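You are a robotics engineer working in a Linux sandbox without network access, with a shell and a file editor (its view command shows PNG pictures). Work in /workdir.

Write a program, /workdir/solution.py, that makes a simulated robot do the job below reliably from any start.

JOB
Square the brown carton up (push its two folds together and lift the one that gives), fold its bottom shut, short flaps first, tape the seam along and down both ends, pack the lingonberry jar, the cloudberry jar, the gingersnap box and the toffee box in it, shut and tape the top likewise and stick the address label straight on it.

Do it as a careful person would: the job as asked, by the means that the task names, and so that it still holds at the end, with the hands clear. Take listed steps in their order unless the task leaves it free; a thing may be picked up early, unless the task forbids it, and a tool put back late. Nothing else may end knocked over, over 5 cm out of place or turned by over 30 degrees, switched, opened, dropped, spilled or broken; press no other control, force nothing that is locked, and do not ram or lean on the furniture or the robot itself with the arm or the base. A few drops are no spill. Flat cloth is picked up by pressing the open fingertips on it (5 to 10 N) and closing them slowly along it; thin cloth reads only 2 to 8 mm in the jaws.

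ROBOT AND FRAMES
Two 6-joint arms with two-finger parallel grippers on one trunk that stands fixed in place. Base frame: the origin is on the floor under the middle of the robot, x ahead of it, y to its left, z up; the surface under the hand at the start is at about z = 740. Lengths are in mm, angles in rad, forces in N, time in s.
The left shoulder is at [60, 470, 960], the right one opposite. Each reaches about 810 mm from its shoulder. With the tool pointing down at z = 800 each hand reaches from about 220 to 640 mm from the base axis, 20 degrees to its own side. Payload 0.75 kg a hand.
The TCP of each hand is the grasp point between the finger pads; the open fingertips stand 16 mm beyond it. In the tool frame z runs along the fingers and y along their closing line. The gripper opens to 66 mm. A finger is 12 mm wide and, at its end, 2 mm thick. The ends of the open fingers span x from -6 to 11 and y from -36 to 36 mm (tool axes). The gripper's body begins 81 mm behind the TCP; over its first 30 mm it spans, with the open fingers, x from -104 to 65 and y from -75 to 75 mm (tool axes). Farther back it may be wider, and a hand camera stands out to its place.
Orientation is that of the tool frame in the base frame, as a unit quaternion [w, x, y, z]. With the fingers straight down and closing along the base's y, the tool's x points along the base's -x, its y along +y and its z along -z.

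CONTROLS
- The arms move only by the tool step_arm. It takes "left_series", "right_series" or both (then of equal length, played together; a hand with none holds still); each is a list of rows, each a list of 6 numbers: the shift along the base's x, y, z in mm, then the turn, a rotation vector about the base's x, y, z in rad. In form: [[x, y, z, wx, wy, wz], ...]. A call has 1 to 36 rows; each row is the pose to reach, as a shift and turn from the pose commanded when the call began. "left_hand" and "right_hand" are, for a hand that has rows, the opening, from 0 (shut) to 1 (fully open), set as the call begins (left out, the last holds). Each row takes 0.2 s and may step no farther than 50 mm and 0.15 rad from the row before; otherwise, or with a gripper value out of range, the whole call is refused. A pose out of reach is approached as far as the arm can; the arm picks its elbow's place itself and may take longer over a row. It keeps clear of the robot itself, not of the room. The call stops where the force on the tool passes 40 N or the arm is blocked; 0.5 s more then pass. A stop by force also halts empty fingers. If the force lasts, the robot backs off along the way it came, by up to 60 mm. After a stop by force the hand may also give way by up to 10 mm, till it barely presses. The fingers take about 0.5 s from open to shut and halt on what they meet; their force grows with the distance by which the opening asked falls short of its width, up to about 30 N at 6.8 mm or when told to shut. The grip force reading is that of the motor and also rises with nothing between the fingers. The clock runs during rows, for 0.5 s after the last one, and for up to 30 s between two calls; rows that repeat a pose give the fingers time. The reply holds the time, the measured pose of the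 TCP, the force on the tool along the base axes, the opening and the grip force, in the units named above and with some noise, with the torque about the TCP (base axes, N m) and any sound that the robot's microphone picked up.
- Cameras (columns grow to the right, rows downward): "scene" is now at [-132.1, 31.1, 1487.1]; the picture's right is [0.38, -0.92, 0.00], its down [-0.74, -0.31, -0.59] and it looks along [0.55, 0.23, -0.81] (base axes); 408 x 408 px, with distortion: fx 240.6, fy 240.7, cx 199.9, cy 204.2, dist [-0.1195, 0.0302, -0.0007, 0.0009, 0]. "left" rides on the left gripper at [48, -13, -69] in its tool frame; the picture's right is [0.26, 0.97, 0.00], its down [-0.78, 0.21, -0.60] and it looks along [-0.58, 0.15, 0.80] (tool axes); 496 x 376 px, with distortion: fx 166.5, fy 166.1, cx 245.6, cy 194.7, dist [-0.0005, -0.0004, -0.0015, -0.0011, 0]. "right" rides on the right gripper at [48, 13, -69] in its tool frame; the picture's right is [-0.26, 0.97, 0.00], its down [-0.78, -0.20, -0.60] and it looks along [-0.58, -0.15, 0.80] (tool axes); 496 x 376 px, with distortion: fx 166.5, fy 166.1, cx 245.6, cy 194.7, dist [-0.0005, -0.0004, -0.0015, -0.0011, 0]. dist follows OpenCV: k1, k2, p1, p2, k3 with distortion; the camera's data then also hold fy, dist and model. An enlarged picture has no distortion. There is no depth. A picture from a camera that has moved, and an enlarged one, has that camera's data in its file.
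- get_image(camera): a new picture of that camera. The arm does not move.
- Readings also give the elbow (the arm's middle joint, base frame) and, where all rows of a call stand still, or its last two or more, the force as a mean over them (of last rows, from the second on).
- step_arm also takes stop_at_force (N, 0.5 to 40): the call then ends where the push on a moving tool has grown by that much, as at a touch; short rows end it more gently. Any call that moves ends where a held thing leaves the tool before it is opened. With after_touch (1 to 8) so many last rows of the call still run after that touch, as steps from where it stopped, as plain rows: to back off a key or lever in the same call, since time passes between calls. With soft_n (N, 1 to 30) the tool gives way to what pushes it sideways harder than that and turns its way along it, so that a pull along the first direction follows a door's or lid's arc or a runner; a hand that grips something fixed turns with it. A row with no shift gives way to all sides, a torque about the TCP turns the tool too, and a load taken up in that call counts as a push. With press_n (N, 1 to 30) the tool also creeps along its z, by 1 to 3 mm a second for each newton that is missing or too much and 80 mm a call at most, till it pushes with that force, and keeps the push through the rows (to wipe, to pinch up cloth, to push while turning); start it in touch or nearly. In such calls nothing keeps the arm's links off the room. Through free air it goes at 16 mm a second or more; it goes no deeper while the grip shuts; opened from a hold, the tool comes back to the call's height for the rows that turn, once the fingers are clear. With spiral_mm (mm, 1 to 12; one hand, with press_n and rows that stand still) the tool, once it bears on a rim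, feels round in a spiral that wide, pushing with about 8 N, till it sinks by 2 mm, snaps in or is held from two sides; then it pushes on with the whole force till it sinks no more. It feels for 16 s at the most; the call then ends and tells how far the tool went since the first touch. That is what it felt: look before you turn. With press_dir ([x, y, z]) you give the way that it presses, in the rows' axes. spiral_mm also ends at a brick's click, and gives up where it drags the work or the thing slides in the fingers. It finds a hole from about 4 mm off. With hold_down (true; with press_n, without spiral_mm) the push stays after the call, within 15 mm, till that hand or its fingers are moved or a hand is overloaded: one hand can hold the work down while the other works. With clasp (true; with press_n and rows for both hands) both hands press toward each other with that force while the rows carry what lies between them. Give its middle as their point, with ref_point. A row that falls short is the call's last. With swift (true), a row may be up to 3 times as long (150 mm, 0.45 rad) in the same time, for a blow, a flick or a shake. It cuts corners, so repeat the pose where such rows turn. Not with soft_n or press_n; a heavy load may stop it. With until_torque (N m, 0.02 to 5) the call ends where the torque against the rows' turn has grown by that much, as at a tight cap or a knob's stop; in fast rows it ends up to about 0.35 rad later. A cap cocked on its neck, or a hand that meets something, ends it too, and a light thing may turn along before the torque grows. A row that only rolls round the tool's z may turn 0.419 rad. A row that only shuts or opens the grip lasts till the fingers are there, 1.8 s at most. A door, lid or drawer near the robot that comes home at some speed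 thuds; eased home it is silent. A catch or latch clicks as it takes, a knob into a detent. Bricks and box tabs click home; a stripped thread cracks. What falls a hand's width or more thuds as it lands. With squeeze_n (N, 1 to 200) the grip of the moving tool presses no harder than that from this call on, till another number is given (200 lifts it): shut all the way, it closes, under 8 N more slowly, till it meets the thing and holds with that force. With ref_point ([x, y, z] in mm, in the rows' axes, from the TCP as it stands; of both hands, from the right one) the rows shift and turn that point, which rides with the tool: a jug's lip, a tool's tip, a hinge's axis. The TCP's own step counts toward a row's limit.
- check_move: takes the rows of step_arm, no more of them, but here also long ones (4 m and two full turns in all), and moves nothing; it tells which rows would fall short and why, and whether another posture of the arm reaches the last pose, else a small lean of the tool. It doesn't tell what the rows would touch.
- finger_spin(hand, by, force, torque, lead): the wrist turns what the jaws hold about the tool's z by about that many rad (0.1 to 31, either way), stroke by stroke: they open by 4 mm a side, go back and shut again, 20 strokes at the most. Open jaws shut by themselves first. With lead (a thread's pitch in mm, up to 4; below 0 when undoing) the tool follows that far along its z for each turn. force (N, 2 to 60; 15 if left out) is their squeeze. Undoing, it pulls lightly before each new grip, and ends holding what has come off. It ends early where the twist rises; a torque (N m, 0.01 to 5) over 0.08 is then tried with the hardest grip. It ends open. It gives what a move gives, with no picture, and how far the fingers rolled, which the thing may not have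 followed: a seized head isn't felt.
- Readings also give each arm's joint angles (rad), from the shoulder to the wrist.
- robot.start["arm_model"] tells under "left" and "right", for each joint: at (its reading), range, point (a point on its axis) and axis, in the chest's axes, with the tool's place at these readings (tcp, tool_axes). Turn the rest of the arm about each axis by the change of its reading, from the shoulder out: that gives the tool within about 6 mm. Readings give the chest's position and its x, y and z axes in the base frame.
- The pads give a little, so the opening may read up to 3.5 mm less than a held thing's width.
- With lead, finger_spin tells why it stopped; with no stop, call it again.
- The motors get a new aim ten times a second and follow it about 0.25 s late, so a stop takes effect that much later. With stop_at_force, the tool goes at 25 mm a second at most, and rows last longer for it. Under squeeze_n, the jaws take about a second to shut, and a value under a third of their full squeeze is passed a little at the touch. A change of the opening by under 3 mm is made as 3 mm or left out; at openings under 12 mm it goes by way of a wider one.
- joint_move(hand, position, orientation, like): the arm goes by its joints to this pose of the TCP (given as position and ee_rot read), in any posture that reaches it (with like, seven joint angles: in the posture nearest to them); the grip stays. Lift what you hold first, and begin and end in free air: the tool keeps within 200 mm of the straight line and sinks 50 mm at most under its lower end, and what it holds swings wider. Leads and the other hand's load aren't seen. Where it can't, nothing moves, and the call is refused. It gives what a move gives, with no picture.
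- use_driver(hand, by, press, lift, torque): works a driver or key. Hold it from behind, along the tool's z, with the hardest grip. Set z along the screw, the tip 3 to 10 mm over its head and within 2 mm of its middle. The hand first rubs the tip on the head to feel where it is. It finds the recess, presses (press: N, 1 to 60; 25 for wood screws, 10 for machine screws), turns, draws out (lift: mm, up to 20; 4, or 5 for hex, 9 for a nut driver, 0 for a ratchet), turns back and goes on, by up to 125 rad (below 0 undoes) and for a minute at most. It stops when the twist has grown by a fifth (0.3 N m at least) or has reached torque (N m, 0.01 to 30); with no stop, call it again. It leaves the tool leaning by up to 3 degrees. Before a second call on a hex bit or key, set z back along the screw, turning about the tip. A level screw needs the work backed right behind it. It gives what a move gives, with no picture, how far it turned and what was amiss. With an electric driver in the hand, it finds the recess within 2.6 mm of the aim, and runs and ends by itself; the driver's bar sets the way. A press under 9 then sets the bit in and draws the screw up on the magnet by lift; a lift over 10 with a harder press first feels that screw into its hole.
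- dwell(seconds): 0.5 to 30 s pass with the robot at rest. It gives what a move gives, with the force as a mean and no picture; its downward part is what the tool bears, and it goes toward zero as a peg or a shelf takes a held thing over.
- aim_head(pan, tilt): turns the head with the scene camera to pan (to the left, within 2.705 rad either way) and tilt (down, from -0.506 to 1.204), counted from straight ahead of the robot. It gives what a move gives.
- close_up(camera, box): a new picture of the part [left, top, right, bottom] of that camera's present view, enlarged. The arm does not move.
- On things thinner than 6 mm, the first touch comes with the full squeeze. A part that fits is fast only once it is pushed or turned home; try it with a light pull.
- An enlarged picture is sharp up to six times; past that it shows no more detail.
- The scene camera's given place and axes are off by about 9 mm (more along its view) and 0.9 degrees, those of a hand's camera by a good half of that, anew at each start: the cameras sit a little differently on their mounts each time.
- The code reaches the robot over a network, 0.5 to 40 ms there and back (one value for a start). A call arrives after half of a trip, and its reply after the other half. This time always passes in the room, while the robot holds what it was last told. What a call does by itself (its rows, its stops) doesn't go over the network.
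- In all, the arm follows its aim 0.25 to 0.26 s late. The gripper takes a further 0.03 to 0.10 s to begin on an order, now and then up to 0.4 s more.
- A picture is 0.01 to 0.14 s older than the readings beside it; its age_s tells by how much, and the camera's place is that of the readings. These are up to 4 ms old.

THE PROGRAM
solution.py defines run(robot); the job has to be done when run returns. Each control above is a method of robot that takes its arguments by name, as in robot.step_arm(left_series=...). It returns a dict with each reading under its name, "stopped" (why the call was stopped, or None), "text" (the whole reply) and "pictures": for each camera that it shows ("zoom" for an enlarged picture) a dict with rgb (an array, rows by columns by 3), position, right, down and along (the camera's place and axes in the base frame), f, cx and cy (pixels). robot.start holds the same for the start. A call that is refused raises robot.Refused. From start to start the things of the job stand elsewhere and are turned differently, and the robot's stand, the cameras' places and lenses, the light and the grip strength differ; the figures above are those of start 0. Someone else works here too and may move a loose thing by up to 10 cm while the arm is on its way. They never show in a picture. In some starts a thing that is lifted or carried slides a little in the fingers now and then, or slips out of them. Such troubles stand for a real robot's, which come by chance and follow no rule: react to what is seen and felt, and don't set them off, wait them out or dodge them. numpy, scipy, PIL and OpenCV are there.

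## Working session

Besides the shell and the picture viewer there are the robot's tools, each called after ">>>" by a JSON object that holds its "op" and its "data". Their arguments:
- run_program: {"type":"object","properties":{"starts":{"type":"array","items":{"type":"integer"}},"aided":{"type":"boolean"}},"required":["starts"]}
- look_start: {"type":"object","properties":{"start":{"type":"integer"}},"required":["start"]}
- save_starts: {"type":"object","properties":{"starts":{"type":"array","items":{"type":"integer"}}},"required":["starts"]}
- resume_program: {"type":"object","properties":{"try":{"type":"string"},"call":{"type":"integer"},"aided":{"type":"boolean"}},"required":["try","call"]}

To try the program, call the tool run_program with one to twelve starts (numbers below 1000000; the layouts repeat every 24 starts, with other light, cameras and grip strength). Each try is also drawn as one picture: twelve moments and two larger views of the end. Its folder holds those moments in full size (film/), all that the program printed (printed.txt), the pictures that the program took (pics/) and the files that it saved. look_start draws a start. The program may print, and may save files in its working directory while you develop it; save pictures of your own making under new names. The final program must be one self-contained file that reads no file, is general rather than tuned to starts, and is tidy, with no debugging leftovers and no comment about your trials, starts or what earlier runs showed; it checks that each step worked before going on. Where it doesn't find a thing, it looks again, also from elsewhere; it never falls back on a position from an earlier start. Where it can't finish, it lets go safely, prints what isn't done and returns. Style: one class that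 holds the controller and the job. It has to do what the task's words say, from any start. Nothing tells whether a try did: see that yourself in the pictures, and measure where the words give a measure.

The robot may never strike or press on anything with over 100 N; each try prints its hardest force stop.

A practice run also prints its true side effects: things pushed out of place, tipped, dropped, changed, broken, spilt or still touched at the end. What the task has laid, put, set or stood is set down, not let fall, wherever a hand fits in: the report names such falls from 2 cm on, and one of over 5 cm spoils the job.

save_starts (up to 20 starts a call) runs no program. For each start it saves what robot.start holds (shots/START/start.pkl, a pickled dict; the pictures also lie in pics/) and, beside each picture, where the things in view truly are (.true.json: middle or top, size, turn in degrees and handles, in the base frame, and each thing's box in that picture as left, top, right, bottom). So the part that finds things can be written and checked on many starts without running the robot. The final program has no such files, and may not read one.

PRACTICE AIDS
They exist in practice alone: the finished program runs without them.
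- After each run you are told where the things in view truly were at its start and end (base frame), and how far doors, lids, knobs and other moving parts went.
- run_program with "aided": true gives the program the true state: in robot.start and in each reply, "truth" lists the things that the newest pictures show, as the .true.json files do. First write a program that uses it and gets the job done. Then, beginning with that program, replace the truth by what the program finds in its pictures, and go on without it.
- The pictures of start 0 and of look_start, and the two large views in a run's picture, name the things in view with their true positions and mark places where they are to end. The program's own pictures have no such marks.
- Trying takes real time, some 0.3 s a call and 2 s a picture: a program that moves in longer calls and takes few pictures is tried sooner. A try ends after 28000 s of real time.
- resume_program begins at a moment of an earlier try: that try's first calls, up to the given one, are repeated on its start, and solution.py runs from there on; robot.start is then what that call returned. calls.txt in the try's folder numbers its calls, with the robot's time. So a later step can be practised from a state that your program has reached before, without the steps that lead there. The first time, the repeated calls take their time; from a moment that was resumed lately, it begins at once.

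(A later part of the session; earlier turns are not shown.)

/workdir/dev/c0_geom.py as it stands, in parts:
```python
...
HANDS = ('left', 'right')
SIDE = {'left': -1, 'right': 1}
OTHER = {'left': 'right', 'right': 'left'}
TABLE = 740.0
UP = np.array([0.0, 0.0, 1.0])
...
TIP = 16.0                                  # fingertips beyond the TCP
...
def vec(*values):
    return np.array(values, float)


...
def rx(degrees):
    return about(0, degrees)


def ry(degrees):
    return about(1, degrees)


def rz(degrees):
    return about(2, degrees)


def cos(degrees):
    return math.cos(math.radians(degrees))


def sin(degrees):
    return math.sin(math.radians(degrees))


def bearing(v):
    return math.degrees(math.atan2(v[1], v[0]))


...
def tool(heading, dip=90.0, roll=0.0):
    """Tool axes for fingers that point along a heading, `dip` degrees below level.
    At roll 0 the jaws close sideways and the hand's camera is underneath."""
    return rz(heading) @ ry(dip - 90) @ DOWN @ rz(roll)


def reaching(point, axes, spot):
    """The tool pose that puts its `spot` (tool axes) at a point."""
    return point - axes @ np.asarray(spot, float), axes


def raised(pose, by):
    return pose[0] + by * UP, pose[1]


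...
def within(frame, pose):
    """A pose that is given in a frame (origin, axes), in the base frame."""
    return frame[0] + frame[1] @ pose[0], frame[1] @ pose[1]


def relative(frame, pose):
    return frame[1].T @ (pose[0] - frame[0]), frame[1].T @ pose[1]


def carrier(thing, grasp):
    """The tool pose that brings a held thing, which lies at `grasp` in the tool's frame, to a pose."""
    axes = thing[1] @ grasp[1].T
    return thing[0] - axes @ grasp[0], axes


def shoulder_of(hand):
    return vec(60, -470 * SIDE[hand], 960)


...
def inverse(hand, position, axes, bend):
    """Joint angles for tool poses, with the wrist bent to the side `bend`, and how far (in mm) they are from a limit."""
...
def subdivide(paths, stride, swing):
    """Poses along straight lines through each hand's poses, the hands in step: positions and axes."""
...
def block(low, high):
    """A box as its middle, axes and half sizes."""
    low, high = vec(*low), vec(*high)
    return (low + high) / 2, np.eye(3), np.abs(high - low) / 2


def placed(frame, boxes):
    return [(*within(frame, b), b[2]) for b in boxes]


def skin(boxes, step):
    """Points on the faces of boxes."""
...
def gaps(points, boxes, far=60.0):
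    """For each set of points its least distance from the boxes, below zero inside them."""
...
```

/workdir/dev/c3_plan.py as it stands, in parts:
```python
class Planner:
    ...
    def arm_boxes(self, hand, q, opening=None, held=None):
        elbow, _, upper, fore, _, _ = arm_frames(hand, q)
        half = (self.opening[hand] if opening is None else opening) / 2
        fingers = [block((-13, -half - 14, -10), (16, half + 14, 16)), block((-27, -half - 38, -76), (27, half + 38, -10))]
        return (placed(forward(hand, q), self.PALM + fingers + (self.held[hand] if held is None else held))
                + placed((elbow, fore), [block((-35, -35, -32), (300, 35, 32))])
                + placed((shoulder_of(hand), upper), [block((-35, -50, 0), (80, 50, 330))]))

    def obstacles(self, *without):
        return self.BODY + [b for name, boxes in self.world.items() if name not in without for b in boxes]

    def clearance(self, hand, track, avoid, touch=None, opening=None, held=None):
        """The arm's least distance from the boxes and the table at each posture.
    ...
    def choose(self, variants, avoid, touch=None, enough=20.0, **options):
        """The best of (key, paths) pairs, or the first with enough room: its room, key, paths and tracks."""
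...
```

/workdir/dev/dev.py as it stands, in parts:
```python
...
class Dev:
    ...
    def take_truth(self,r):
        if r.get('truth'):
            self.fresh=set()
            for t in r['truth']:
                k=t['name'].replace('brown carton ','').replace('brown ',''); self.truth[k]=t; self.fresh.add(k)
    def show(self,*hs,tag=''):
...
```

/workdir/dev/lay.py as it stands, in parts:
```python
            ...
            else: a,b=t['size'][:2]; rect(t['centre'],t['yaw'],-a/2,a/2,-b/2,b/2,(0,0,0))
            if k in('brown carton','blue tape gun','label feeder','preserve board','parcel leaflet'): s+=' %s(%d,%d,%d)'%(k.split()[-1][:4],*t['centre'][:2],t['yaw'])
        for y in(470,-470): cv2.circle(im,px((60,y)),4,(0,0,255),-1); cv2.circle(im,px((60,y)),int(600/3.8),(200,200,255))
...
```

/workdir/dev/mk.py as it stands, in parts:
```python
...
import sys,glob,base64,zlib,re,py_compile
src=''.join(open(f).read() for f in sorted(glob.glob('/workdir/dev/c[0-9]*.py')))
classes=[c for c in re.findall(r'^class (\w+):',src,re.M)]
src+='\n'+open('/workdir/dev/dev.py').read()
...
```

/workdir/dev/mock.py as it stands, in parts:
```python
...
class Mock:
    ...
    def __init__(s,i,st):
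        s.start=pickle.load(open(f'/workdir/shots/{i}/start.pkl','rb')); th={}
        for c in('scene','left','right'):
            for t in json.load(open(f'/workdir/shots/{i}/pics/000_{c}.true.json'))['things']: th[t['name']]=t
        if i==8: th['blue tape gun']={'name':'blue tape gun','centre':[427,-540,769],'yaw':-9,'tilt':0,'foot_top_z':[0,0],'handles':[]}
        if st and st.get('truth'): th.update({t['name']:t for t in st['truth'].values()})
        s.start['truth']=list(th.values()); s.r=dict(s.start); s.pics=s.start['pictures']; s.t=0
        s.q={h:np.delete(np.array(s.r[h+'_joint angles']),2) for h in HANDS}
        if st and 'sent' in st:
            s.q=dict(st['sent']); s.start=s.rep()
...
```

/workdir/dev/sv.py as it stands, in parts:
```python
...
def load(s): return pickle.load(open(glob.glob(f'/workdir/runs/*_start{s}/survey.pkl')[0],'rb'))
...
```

View /workdir/pics/m.png

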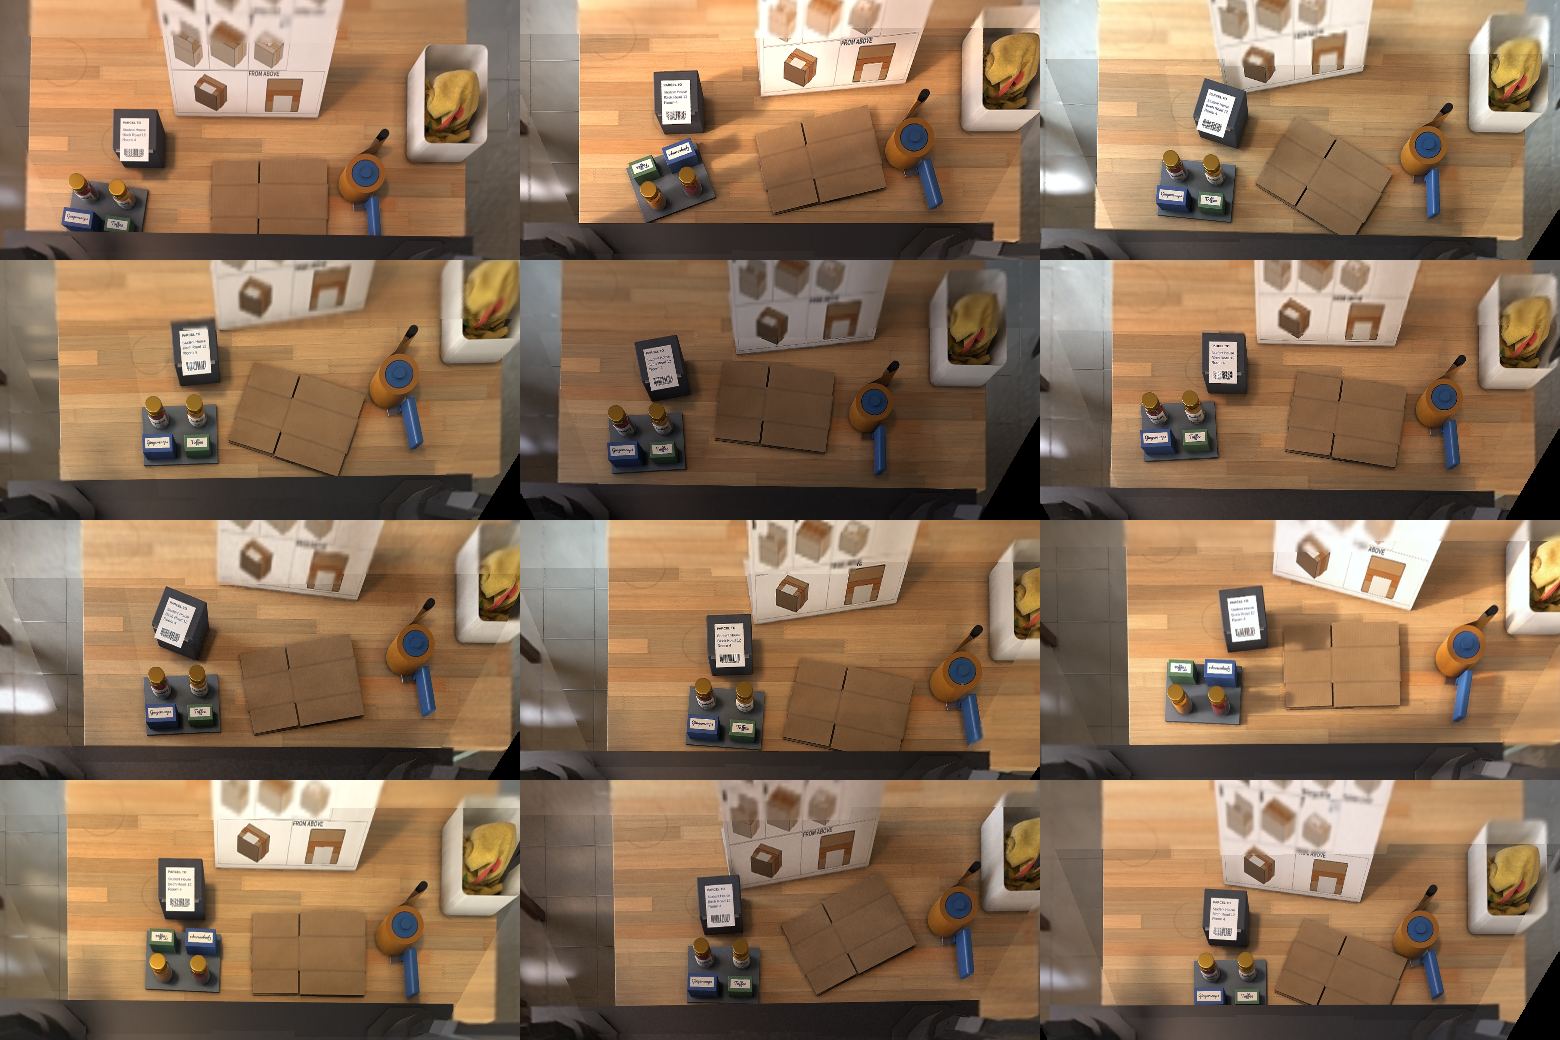

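```bash
cd /workdir/dev; cat > c4_shape.py <<'EOF'

CARD = 3.5
SIDES = ('near', 'right', 'far', 'left')
END = 103.5                                 # from the carton's middle to the outside of an end wall
BOTTOM_UP, UPRIGHT = 175.0, 108.0           # height of the shut end above the table
ROLLER, ROLLER_RADIUS = vec(141.5, -50.5, 0), 12.0
GUN_HEIGHT = 29.0                           # of its middle plane when it lies on its side
GUN = [block((-153, -29, -18), (-14, -7, 18)), block((-14, -16, -27), (94, 33, 29)), block((16, -46, -27), (64, 63, 29)),
       block((-2, -34, -27), (82, 51, 29)), block((70, -45, -29), (135, -20, 29)), block((128, -63, -29), (154, -26, 29))]
GUN_PINCH = (vec(-38, -18, -4), tool(180))  # the hand on the handle, its camera toward the nose
GUN_GRASP = relative(GUN_PINCH, (np.zeros(3), np.eye(3)))


def lying_carton(x, y, yaw, lean=90.0, shut=False):
    """The carton on a long wall whose middle is at x, y; its `upper` end faces the robot."""
    floor = (vec(x, y, TABLE), rz(yaw))
    return {'floor': floor, 'frame': within(floor, (vec(70 * cos(lean), 0, CARD + 70 * sin(lean)), rx(90))), 'lean': lean,
            'upper': np.zeros(4), 'lower': np.full(4, 90.0 * shut), 'top': None}


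def standing_carton(x, y, yaw, top, upper=(0, 0, 0, 0), lean=90.0):
    floor = (vec(x, y, TABLE), rz(yaw))
    return {'floor': floor, 'frame': raised(floor, top - 54), 'lean': lean, 'upper': vec(*upper),
            'lower': np.full(4, 90.0 * (top == UPRIGHT)), 'top': top}


def carton_panels(carton):
    """Walls and flaps as boxes, by side and part."""
    slant = 70 * vec(cos(carton['lean']), sin(carton['lean']), 0)
    panels = {}
    for k, side in enumerate(SIDES):
        long, way = k % 2 == 0, 1 if k in (1, 2) else -1
        half, height = (100, 50.5) if long else (70, 47.0)
        wall = within(carton['frame'], (way * (slant if long else vec(100, 0, 0)),
                                        rz(180 * (k // 2) + (0 if long else carton['lean']))))
        panels[side, 'wall'] = placed(wall, [block((-half, -CARD, -height), (half, 0, height))])[0]
        for part, way in (('upper', 1), ('lower', -1)):
            hinge = within(wall, (way * height * UP, rx(-way * carton[part][k])))
            panels[side, part] = placed(hinge, [block((2.5 - half, -CARD, 0), (half - 2.5, 0, 70 * way))])[0]
    return panels


def carton_boxes(carton, *without):
    """The carton's panels, but for the upper flaps of the sides named."""
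    return [b for (side, part), b in carton_panels(carton).items() if part != 'upper' or side not in without]


def on_floor(carton, poses):
    """A list of {hand: pose} in the carton's floor frame as a path for each hand."""
    return {h: [within(carton['floor'], p[h]) for p in poses] for h in poses[0]}


def lifted(poses, by):
    return {h: raised(p, by) for h, p in poses.items()}


def facing(hand, dip, skew=0.0, roll=0.0):
    """Tool axes, in the carton's floor frame, of a hand that points at the carton from its own end."""
    return tool(90 + 90 * SIDE[hand] + skew, dip, roll)


def leading(axes, normal, spots):
    """Of the tool's spots the one that first meets a face with this normal."""
    return min(spots, key=lambda s: normal @ axes @ vec(*s))


class Moves:
    # ------------------------------------------------- the hands at the carton
    # Poses are in the carton's floor frame: x along it to the right, y away from the robot, z up from the table.

    @staticmethod
    def at_folds(lean, squeeze, across=0.0, height=None):
        """The left fingertips stop the left fold, and the right ones push the right fold up along its arc."""
        dip = np.interp(lean, (30, 80), (62, 42))
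        stop = vec(-97 - np.interp(lean, (45, 88), (0, 5)) - 17 * sin(dip), across, 0.5)
        fold = vec(100 + 140 * cos(lean) - squeeze, across, 4 + 140 * sin(lean) if height is None else height)
        return {'left': reaching(stop, facing('left', dip), (11, 0, TIP)),
                'right': reaching(fold, facing('right', 55), (-6, 0, TIP))}

    @staticmethod
    def over_square(lean, across=0.0):
        """The hands squeeze the carton past square, while it rocks up on its right lower edge."""
        rock = np.interp(lean, (108, 150), (0, 34))
        along, out = (vec(cos(a), 0, sin(a)) for a in (lean - rock, lean - rock + 90))
        edge = vec(100, across, 4)
        left = edge + 200 * vec(-cos(rock), 0, sin(rock)) + 11 * along + 0.5 * out
        right = edge + np.interp(lean, (115, 135), (140, 130)) * along + 3 * out
        return {'left': reaching(left, facing('left', np.interp(lean, (90, 112, 150), (42, 37, 15))), (-6, 0, TIP)),
                'right': reaching(right, facing('right', 55), (-6, 0, TIP))}

    @staticmethod
    def at_short_flaps(top, angle, skew=0.0):
        """The upper finger of each open hand on a short flap; the lower one stays outside the wall."""
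        dip, radius = np.interp(angle, (90, 135, 145), (58, 66, 70)), np.interp(angle, (90, 105), (52, 50))
        poses = {}
        for hand, side in SIDE.items():
            axes = facing(hand, dip, skew * (hand == 'left'), 90 * side)
            upper = np.sign(axes[2, 1])
            normal = vec(side * cos(angle), 0, sin(angle))
            point = vec(side * (100 - radius * sin(angle)), 0, top - 7 + radius * cos(angle)) + CARD * normal
            poses[hand] = reaching(point, axes, leading(axes, normal, [(2.5, y * upper, TIP) for y in (33, 35)]))
        return poses

    @staticmethod
    def at_long_flaps(top, angle, radius, skews, dip=50.0, inside=False):
        """The shut left hand on the near flap and the shut right hand on the far one."""
        poses = {}
        for (hand, side), skew in zip(SIDE.items(), skews):
            axes = facing(hand, dip, skew)
            normal = vec(0, side * cos(angle), sin(angle))
            point = vec(8 * side, side * (70 - radius * sin(angle)), top - CARD + radius * cos(angle))
            corners = [(x, y, TIP) for x in (-6, 11) for y in (-3, 3)]
            poses[hand] = (reaching(point, axes, leading(axes, -normal, corners)) if inside
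                           else reaching(point + CARD * normal, axes, leading(axes, normal, corners)))
        return poses

    @staticmethod
    def on_top(top, x, height, skew=0.0, dip=45.0, y=0.0):
        """The open left hand astride the seam."""
        return {'left': reaching(vec(x, y, top + height), facing('left', dip, skew), (11, 0, TIP))}

    @staticmethod
    def at_seam(grasp, x, z, lean):
        """The right hand with the gun's roller at x, z; at lean 0 the gun's nose points down."""
        axes = np.column_stack([(sin(lean), 0, -cos(lean)), (cos(lean), 0, sin(lean)), (0, -1, 0)])
        return {'right': carrier((vec(x, 0, z) - axes @ ROLLER, axes), grasp)}

    @staticmethod
    def at_end_walls(angle, squeeze, lift, away, roll):
        """Level hands clasp the carton near its shut bottom and roll it away from the robot."""
        held = vec(0, -50, 146)
        lowest = min((rx(-angle) @ (vec(0, y, z) - held))[2] for y in (-73.5, 73.5) for z in (0, BOTTOM_UP))
        return {h: reaching(vec(s * (END - squeeze), held[1] + away * angle / 90, lift - lowest),
                            facing(h, 2, 0, s * (angle - roll)), (0, 0, TIP)) for h, s in SIDE.items()}

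    # ------------------------------------------------------------ the variants

    def short_flap_ways(self, carton):
        for skew in (0, 12):
            poses = [self.at_short_flaps(carton['top'], a, skew) for a in (-25, 30, 90, 135, 160)]
            yield skew, on_floor(carton, [lifted(poses[0], 55)] + poses)

    def long_flap_ways(self, carton):
        for skews in ((25, 25), (25, 8), (12, 0)):
            start = min(carton['upper'][0], carton['upper'][2]) - 22
            poses = [self.at_long_flaps(carton['top'], a, r, skews) for a, r in ((start, 58), (0, 55), (45, 55), (95, 42))]
            yield skews, on_floor(carton, [lifted(poses[0], 50)] + poses)

    @staticmethod
    def gun_leans(top):
        return -76 if top == BOTTOM_UP else -66, 84

    def first_end_ways(self, carton, grasp):
        top, wall = carton['top'], END + ROLLER_RADIUS
        lean = self.gun_leans(top)[0]
        gun = [self.at_seam(grasp, *p) for p in ((wall + 25, top - 32, lean), (END, top - 32, lean), (END, top, lean),
                                                 (END - 10, top, -10), (25, top, 0))]
        for skew, dip in ((0, 45), (0, 37), (15, 37)):
            hold = self.on_top(top, -12, -12, skew, dip)
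            yield (skew, dip), on_floor(carton, [{**hold, **g} for g in gun])

    def last_end_ways(self, carton, grasp):
        top, wall = carton['top'], END + ROLLER_RADIUS
        lean = self.gun_leans(top)[1]
        gun = [self.at_seam(grasp, *p) for p in ((-wall - 6, top, lean), (-END, top - 55, lean))]
        for x, skew, dip in ((10, 30, 50), (10, 45, 50), (10, 30, 40), (-15, 45, 40), (35, 30, 40), (10, 50, 35), (-15, 60, 35)):
            hold = self.on_top(top, x, -12, skew, dip)
            yield (x, skew, dip), on_floor(carton, [{**hold, **g} for g in gun])

    def roll_over_ways(self, carton):
        for away in (170, 120, 220):
            for roll in (60, 30, 90):
                poses = [self.at_end_walls(0, -30, 40, away, roll)]
                poses += [self.at_end_walls(a, 4, 8 * (0 < a < 90), away, roll) for a in (0, 25, 50, 75, 90)]
                yield (away, roll), on_floor(carton, poses + [self.at_end_walls(90, -25, 40, away, roll)])

    def rate_spot(self, carton, beat):
        """How much room the hands have to shut and tape the carton where it stands."""
        shut = {**carton, 'upper': np.full(4, 90.0)}
        avoid = self.obstacles('carton', *(ITEMS if carton['top'] == UPRIGHT else ()))
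        free = self.obstacles('carton', 'gun', *(ITEMS if carton['top'] == UPRIGHT else ()))
        gun = {'held': {'right': placed(GUN_GRASP, GUN)}, 'openings': {'left': 66, 'right': 22}}
        jobs = [('last', self.last_end_ways(shut, GUN_GRASP), free, carton_boxes(shut), gun),
                ('first', self.first_end_ways(shut, GUN_GRASP), free, carton_boxes(shut), gun),
                ('short', self.short_flap_ways(carton), avoid, [], {'openings': dict.fromkeys(HANDS, 66)}),
                ('long', self.long_flap_ways(carton), avoid, [], {'openings': dict.fromkeys(HANDS, 0)})]
        if carton['top'] == BOTTOM_UP:
            jobs.append(('roll', self.roll_over_ways(shut), avoid, [], {'openings': dict.fromkeys(HANDS, 26)}))
        room = gaps(skin(carton_boxes(shut), 30)[None], self.obstacles('carton'))[0]
        self.notes = {'foot': round(room)}
        for name, ways, boxes, touch, options in jobs:
            if room <= beat:
                break
            best = self.choose(ways, boxes, touch, **options)
            self.notes[name] = round(best[0]), best[1]
            room = min(room, best[0])
        return room
EOF
cat >> c0_geom.py <<'EOF'

EOF
sed -i "s/^TABLE = 740.0/TABLE = 740.0\nITEMS = ('gingersnap box', 'toffee box', 'lingonberry jar', 'cloudberry jar')/" c0_geom.py
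cat > wt.py <<'EOF'
"""truth worlds for offline planning"""
import runpy,sys,json,pickle,glob,subprocess
import numpy as np
src=''.join(open(f).read() for f in sorted(glob.glob('/workdir/dev/c[0-9]*.py')))
import re
exec(compile(src,'src','exec'))
np.set_printoptions(precision=1, suppress=True, linewidth=170)
Off=type('Off',tuple(globals()[c] for c in re.findall(r'^class (\w+):',src,re.M)[::-1]),{})
LEAF={0:(175,116,318,117),1:(241,96,385,83),2:(185,92,325,71),3:(218,71,362,50),4:(215,94,357,80),5:(216,85,357,86),6:(218,64,358,80),7:(234,104,378,84),8:(233,55,372,90),9:(215,87,357,89),10:(210,107,348,81),11:(184,105,322,122)}
def truth(i):
    th={}
    for c in('scene','left','right'):
        for t in json.load(open(f'/workdir/shots/{i}/pics/000_{c}.true.json'))['things']: th[t['name'].replace('brown carton ','').replace('brown ','')]=t
    f=glob.glob(f'/workdir/runs/*_start{96+i}/survey.pkl')
    if f: th.update(pickle.load(open(f[0],'rb'))['truth'])
    return th
def world(i):
    T=truth(i); b=Off(); b.world={}; b.opening=dict.fromkeys(HANDS,66.); b.held={h:[] for h in HANDS}; b.T=T
    fr=lambda t:(vec(*t['centre']),rz(t['yaw']))
    for k in ITEMS+('preserve board',): s=vec(*T[k]['size'])/2; b.world[k]=placed(fr(T[k]),[block(-s,s)])
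    l=T['address label']; b.world['feeder']=placed(fr(l),[block((-60,-35,-75),(60,85,0)),block((-38,-57,-2),(38,0,0))])
    c=T.get('carton') or {'centre':[T['inside top']['centre'][0]+45,T['inside top']['centre'][1],742],'yaw':T['inside top']['yaw']}; b.c0=c
    g=T.get('blue tape gun') or {'centre':[c['centre'][0]+25,c['centre'][1]-365,769],'yaw':5}; b.gun=fr(g); b.world['gun']=placed(b.gun,GUN)
    if i in LEAF:
        u=LEAF[i]; p,q=vec(900-3*u[1],700-3*u[0],TABLE),vec(900-3*u[3],700-3*u[2],TABLE)
    else: p,q=vec(c['centre'][0]+235,c['centre'][1]+170,TABLE),vec(c['centre'][0]+235,c['centre'][1]-250,TABLE)
    b.world['leaflet']=placed(((p+q)/2,rz(bearing(q-p))@rx(-15)),[block((-215,0,0),(215,20,280))])
    return b
EOF
cat > p1.py <<'EOF'
from wt import *
import time
for i in map(int,sys.argv[1:]):
    b=world(i)
    for top in(BOTTOM_UP,UPRIGHT):
        t0=time.time(); best=(-99,)
        for x in(380,350,410,440,320):
            for y in range(-60,-260,-25):
                for yaw in(-85,-70,-100,-55):
                    r=b.rate_spot(standing_carton(x,y,yaw,top),best[0])
                    if r>best[0]: best=(r,x,y,yaw,b.notes)
        print(i,top,'%.0f'%best[0],best[1:],'%.0fs'%(time.time()-t0))
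EOF
python3 p1.py 8 7 0
```

```text
8 175.0 1 (380, -110, -70, {'foot': 56, 'last': (1, (10, 30, 50)), 'first': (16, (0, 45)), 'short': (40, 0), 'long': (13, (12, 0)), 'roll': (3, (120, 60))}) 3s
8 108.0 -15 (410, -185, -85, {'foot': 60, 'last': (-15, (10, 30, 40)), 'first': (-2, (0, 37)), 'short': (26, 12), 'long': (-1, (25, 25))}) 3s
7 175.0 -3 (380, -185, -85, {'foot': 46, 'last': (3, (10, 30, 40)), 'first': (1, (0, 45)), 'short': (26, 0), 'long': (-3, (12, 0)), 'roll': (-3, (120, 60))}) 2s
7 108.0 -15 (410, -185, -85, {'foot': 49, 'last': (-15, (10, 30, 40)), 'first': (-2, (0, 37)), 'short': (20, 12), 'long': (-1, (25, 25))}) 3s
0 175.0 -3 (380, -135, -70, {'foot': 39, 'last': (1, (10, 30, 50)), 'first': (16, (0, 45)), 'short': (40, 0), 'long': (13, (12, 0)), 'roll': (-3, (120, 60))}) 3s
0 108.0 -15 (410, -185, -85, {'foot': 1, 'last': (-15, (10, 30, 40)), 'first': (-2, (0, 37)), 'short': (-10, 0), 'long': (-1, (25, 8))}) 2s
```

```bash
cd /workdir/dev; cat >> wt.py <<'EOF'
def diag(b,paths,touch=None,openings={},held={},without=()):
    out=[]; tr={}
    for h,poses in subdivide(paths,30,.17).items():
        o=[inverse(h,*poses,bd) for bd in(1,-1)]; k=int(o[1][1].min()-4>o[0][1].min()); q,room=o[k]; tr[h]=q; j=room.argmin()
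        s='%s%s room %.0f@%d/%d q%s'%(h[0],'+-'[k],room.min(),j,len(room),np.degrees(q[j]).round().astype(int))
        for n,bx in [('body',b.BODY),('table',[])]+[(n,v) for n,v in b.world.items() if n not in without]:
            c=b.clearance(h,q,bx,[] if touch is not None else None,openings.get(h),held.get(h))
            t=b.clearance(h,q,[],[] if touch is not None else None,openings.get(h),held.get(h))
            if c.min()<20 and (n=='table' or c.min()<t.min()): s+=' %s %.0f@%d'%(n[:6],c.min(),c.argmin())
        if touch: c=b.clearance(h,q,[],touch,openings.get(h),held.get(h)); s+=' touch %.0f@%d'%(c.min(),c.argmin())
        out.append(s)
    if len(tr)==2:
        c=[b.clearance('left',[tr['left'][k]],[],b.arm_boxes('right',tr['right'][k],openings.get('right'),held.get('right')),openings.get('left'),[])[0] for k in range(len(tr['left']))]
        out.append('arms %.0f@%d'%(min(c),np.argmin(c)))
    return ' | '.join(out)
EOF
cat > p2.py <<'EOF'
from wt import *
b=world(8); gun={'held': {'right': placed(GUN_GRASP, GUN)}, 'openings': {'left': 66, 'right': 22}}
for top,x,y,yaw in((175,380,-110,-70),(108,410,-150,-85),(108,430,-120,-75)):
    c=standing_carton(x,y,yaw,top,(90,)*4); print(top,x,y,yaw); wo=('gun',)+(ITEMS if top==108 else ())
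    for k,p in list(b.last_end_ways(c,GUN_GRASP))[:4]: print(' last',k,diag(b,p,carton_boxes(c),without=wo,**gun))
    for k,p in list(b.first_end_ways(c,GUN_GRASP))[:1]: print(' first',k,diag(b,p,carton_boxes(c),without=wo,**gun))
    if top==175:
        for k,p in list(b.roll_over_ways(c))[3:6]: print(' roll',k,diag(b,p,[],dict.fromkeys(HANDS,26)))
EOF
python3 p2.py
```

```text
175 380 -110 -70
 last (10, 30, 50) l+ room 35@0/3 q[ 66  46  54 -23  46  37] touch 19@0 | r+ room 14@2/3 q[  86   61   57 -102   69   36] body 1@2 touch 60@0 | arms 14@0
 last (10, 45, 50) l+ room 16@0/3 q[ 69  52  42 -31  59  54] touch 19@0 | r+ room 14@2/3 q[  86   61   57 -102   69   36] body 1@2 touch 60@0 | arms 21@0
 last (10, 30, 40) l+ room 64@0/3 q[ 67  41  67 -42  32  56] touch 3@0 | r+ room 14@2/3 q[  86   61   57 -102   69   36] body 1@2 touch 60@0 | arms 4@0
 last (-15, 45, 40) l+ room 65@0/3 q[ 71  41  67 -51  45  75] touch 3@0 | r+ room 14@2/3 q[  86   61   57 -102   69   36] body 1@2 touch 60@0 | arms 2@0
 first (0, 45) l+ room 55@0/16 q[ 58  36  74  18  27 -25] touch 16@0 | r- room 48@2/16 q[  6  29 144 -14 -83  78] touch 60@0 | arms 10@15
 roll (120, 60) l- room 62@13/16 q[ 43  43 111 -30 -65  43] body 15@2 ginger 15@13 lingon 15@14 cloudb 19@13 | r- room 7@15/16 q[   7   52   77 -100  -99   80] | arms 55@13
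 roll (120, 30) l- room 62@13/16 q[ 43  43 111 -30 -65  73] ginger 4@13 lingon 14@13 cloudb 19@13 feeder 17@13 | r- room 7@15/16 q[   7   52   77 -100  -99  110] | arms 51@13
 roll (120, 90) l- room 62@13/16 q[ 43  43 111 -30 -65  13] ginger 14@13 lingon 14@14 | r- room 7@15/16 q[   7   52   77 -100  -99   50] | arms 60@0
108 410 -150 -85
 last (10, 30, 50) l+ room 6@0/3 q[62 62 35 -7 43 10] touch 19@0 | r+ room -58@2/3 q[ 77  89  13 -94  73  19] body -19@2 preser 19@2 touch 27@2 | arms 8@0
 last (10, 45, 50) l+ room -5@0/3 q[ 65  68  23 -20  53  32] touch 19@0 | r+ room -58@2/3 q[ 77  89  13 -94  73  19] body -19@2 preser 19@2 touch 27@2 | arms 18@0
 last (10, 30, 40) l+ room 30@0/3 q[ 63  55  54 -16  22  20] touch 3@0 | r+ room -58@2/3 q[ 77  89  13 -94  73  19] body -19@2 preser 19@2 touch 27@2 | arms 1@0
 last (-15, 45, 40) l+ room 37@0/3 q[ 66  52  60 -45  28  58] touch 3@0 | r+ room -58@2/3 q[ 77  89  13 -94  73  19] body -19@2 preser 19@2 touch 27@2 | arms -4@0
 first (0, 45) l+ room 26@0/15 q[ 54  57  49  35  40 -51] touch 16@0 | r- room 2@2/15 q[   7   39  151    2 -101   66] touch 42@1 | arms 10@14
108 430 -120 -75
 last (10, 30, 50) l+ room 18@0/3 q[ 61  58  44 -16  41  25] touch 19@0 | r+ room -28@2/3 q[  79   77   38 -101   67   33] body -27@2 preser 19@2 touch 27@2 | arms 14@0
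 last (10, 45, 50) l+ room 4@0/3 q[ 64  64  32 -27  53  45] touch 19@0 | r+ room -28@2/3 q[  79   77   38 -101   67   33] body -27@2 preser 19@2 touch 27@2 | arms 26@0
 last (10, 30, 40) l+ room 37@0/3 q[ 62  52  59 -35  23  43] touch 3@0 | r+ room -28@2/3 q[  79   77   38 -101   67   33] body -27@2 preser 19@2 touch 27@2 | arms 4@0
 last (-15, 45, 40) l+ room 40@0/3 q[ 65  51  62 -52  34  71] touch 3@0 | r+ room -28@2/3 q[  79   77   38 -101   67   33] body -27@2 preser 19@2 touch 27@2 | arms 2@0
 first (0, 45) l+ room 43@0/15 q[ 53  50  61  32  30 -45] touch 16@0 | r- room 41@2/15 q[  6  38 138  -9 -86  67] touch 42@0 | arms 10@14
```

```bash
cd /workdir/dev; cat > p3.py <<'EOF'
from wt import *
for i in (8,0,10):
  b=world(i); o,Rg=b.gun; print(i,o,bearing(Rg[:,0]),'radial %.0f'%bearing(o-shoulder_of('right')))
  for de in(0,-20):
    pin=(vec(-38,-18,-4),ry(-de)@tool(180)); g=relative(pin,(np.zeros(3),np.eye(3)))
    for sg in(1,-1):
      s=''
      for rho in(0,20,40,55,80):
        fr=(vec(o[0],o[1],TABLE+62*sin(rho)+28*cos(rho)),Rg@rx(-sg*rho)); q,room=inverse('right',*carrier(fr,g),1); s+=' %s%d'%(np.degrees(q[3:]).round().astype(int),room)
      print('  de',de,'lean','left' if sg>0 else 'right',s)
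b=world(8); gun=lambda g:{'held': {'right': placed(g, GUN)}, 'openings': {'left': 66, 'right': 22}}
for de in(0,-20,-30):
  pin=(vec(-38,-18,-4),ry(-de)@tool(180)); g=relative(pin,(np.zeros(3),np.eye(3)))
  for top,x,y,yaw in((108,410,-150,-85),(108,400,-170,-75)):
    c=standing_carton(x,y,yaw,top,(90,)*4)
    for phi in(84,72,62):
        p=on_floor(c,[b.at_seam(g,*k) for k in((-121,top,phi),(-103,top-48,phi))]); print(de,top,x,y,yaw,phi,diag(b,p,carton_boxes(c),without=('gun',)+ITEMS,**gun(g)))
    p=on_floor(c,[b.at_seam(g,*k) for k in((140,top-32,-66),(103,top-32,-66),(103,top,-66),(90,top,-10),(-90,top,10),(-121,top,72))]); print('      first',diag(b,p,carton_boxes(c),without=('gun',)+ITEMS,**gun(g)))
EOF
python3 p3.py
```

```text
8 [ 427. -540.  769.] -9.0 radial -11
  de 0 lean left  [  0  34 175]-8 [ -30   43 -150]56 [ -46   59 -130]108 [ -53   71 -121]94 [ -60   92 -112]56
  de 0 lean right  [  0  34 175]-8 [ 28  45 142]76 [ 42  61 125]95 [ 49  73 118]76 [ 57  93 110]37
  de -20 lean left  [ -2  60 177]-13 [ -19   66 -160]29 [ -32   77 -142]76 [ -39   87 -132]74 [ -48  104 -118]42
  de -20 lean right  [ -2  60 177]-13 [ 15  67 155]44 [ 28  78 138]73 [ 35  88 129]58 [ 45 105 116]24
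0 [ 330. -360.  769.] 5.0 radial 22
  de 0 lean left  [   0   24 -164]19 [ -26   43 -129]97 [ -34   63 -116]118 [ -37   77 -111]101 [ -41   97 -105]59
  de 0 lean right  [   0   24 -164]19 [ 43  30 142]64 [ 59  47 115]82 [ 63  60 103]89 [65 80 91]51
  de -20 lean left  [   6   49 -172]-1 [ -11   61 -146]67 [ -20   76 -129]102 [ -25   88 -120]86 [ -30  106 -108]43
  de -20 lean right  [   6   49 -172]-1 [ 25  52 158]34 [ 38  62 134]97 [ 45  71 120]87 [ 51  88 103]47
10 [ 428. -595.  769.] 5.0 radial -19
  de 0 lean left  [  0  37 151]53 [ -35   34 -170]5 [ -63   46 -137]91 [ -74   59 -121]106 [ -82   82 -105]67
  de 0 lean right  [  0  37 151]53 [ 19  55 130]96 [ 29  75 121]75 [ 35  88 118]55 [ 44 108 116]17
  de -20 lean left  [ -9  61 161]26 [ -28   60 -175]-7 [ -45   66 -151]53 [ -54   74 -136]85 [ -65   91 -117]54
  de -20 lean right  [ -9  61 161]26 [  6  75 142]73 [ 16  90 130]55 [ 23 102 124]36 [ 33 121 117]1
0 108 410 -150 -85 84 r+ room -50@1/3 q[ 78  86  13 -93  73  15] body -14@2 touch 34@2
0 108 410 -150 -85 72 r+ room -15@0/3 q[ 77  72  29 -94  73  30] body 11@2 touch 60@0
0 108 410 -150 -85 62 r+ room 10@2/3 q[ 76  63  53 -98  73  55] touch 60@0
      first r- room -15@28/29 q[  77   72   29   86  -73 -150] touch 42@2
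0 108 400 -170 -75 84 r+ room 10@2/3 q[  81   63   67 -106   72   49] body -20@2 touch 34@2
0 108 400 -170 -75 72 r+ room 29@2/3 q[  81   56   75 -106   72   61] body 11@2 touch 60@0
0 108 400 -170 -75 62 r+ room 44@2/3 q[  80   50   81 -107   71   72] touch 60@0
      first r- room 26@2/29 q[ -5  38 143 -20 -91  65] touch 42@1
-20 108 410 -150 -85 84 r+ room 2@2/3 q[  74   66   62 -120   60   53] body -7@2 touch 30@2
-20 108 410 -150 -85 72 r+ room 15@2/3 q[  73   61   68 -123   64   66] body 4@2 touch 58@2
-20 108 410 -150 -85 62 r+ room 26@2/3 q[  73   57   74 -125   68   77] body 15@2 touch 60@0
      first r+ room -15@11/29 q[  42   16  144 -142   94  177] touch 29@2
-20 108 400 -170 -75 84 r+ room 28@2/3 q[  77   56   86 -132   64   68] body -26@2 touch 30@2
-20 108 400 -170 -75 72 r+ room 40@2/3 q[  76   51   90 -134   68   80] body -12@2 touch 58@2
-20 108 400 -170 -75 62 r+ room 49@2/3 q[  75   48   94 -135   71   91] body -0@2 touch 60@0
      first r- room -6@2/29 q[  11   45  141   15 -104   69] touch 29@0
-30 108 410 -150 -85 84 r+ room 11@2/3 q[  71   62   71 -135   57   64] body 9@2 touch 29@2
-30 108 410 -150 -85 72 r+ room 21@2/3 q[  71   59   76 -138   63   77] body 11@2 touch 53@2
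-30 108 410 -150 -85 62 r+ room 28@2/3 q[  70   56   80 -140   68   87] body 14@2 touch 58@2
      first r+ room -20@11/29 q[  41   24  140 -142  108 -179] touch 23@1
-30 108 400 -170 -75 84 r+ room 33@2/3 q[  73   54   91 -148   63   78] body -26@2 touch 29@2
-30 108 400 -170 -75 72 r+ room 41@2/3 q[  72   51   95 -149   69   89] body -12@2 touch 53@2
-30 108 400 -170 -75 62 r+ room 48@2/3 q[  72   48   98 -150   74   98] body -1@2 touch 58@2
      first r+ room -18@13/29 q[  40   24  139 -155  105  178] touch 23@0
```

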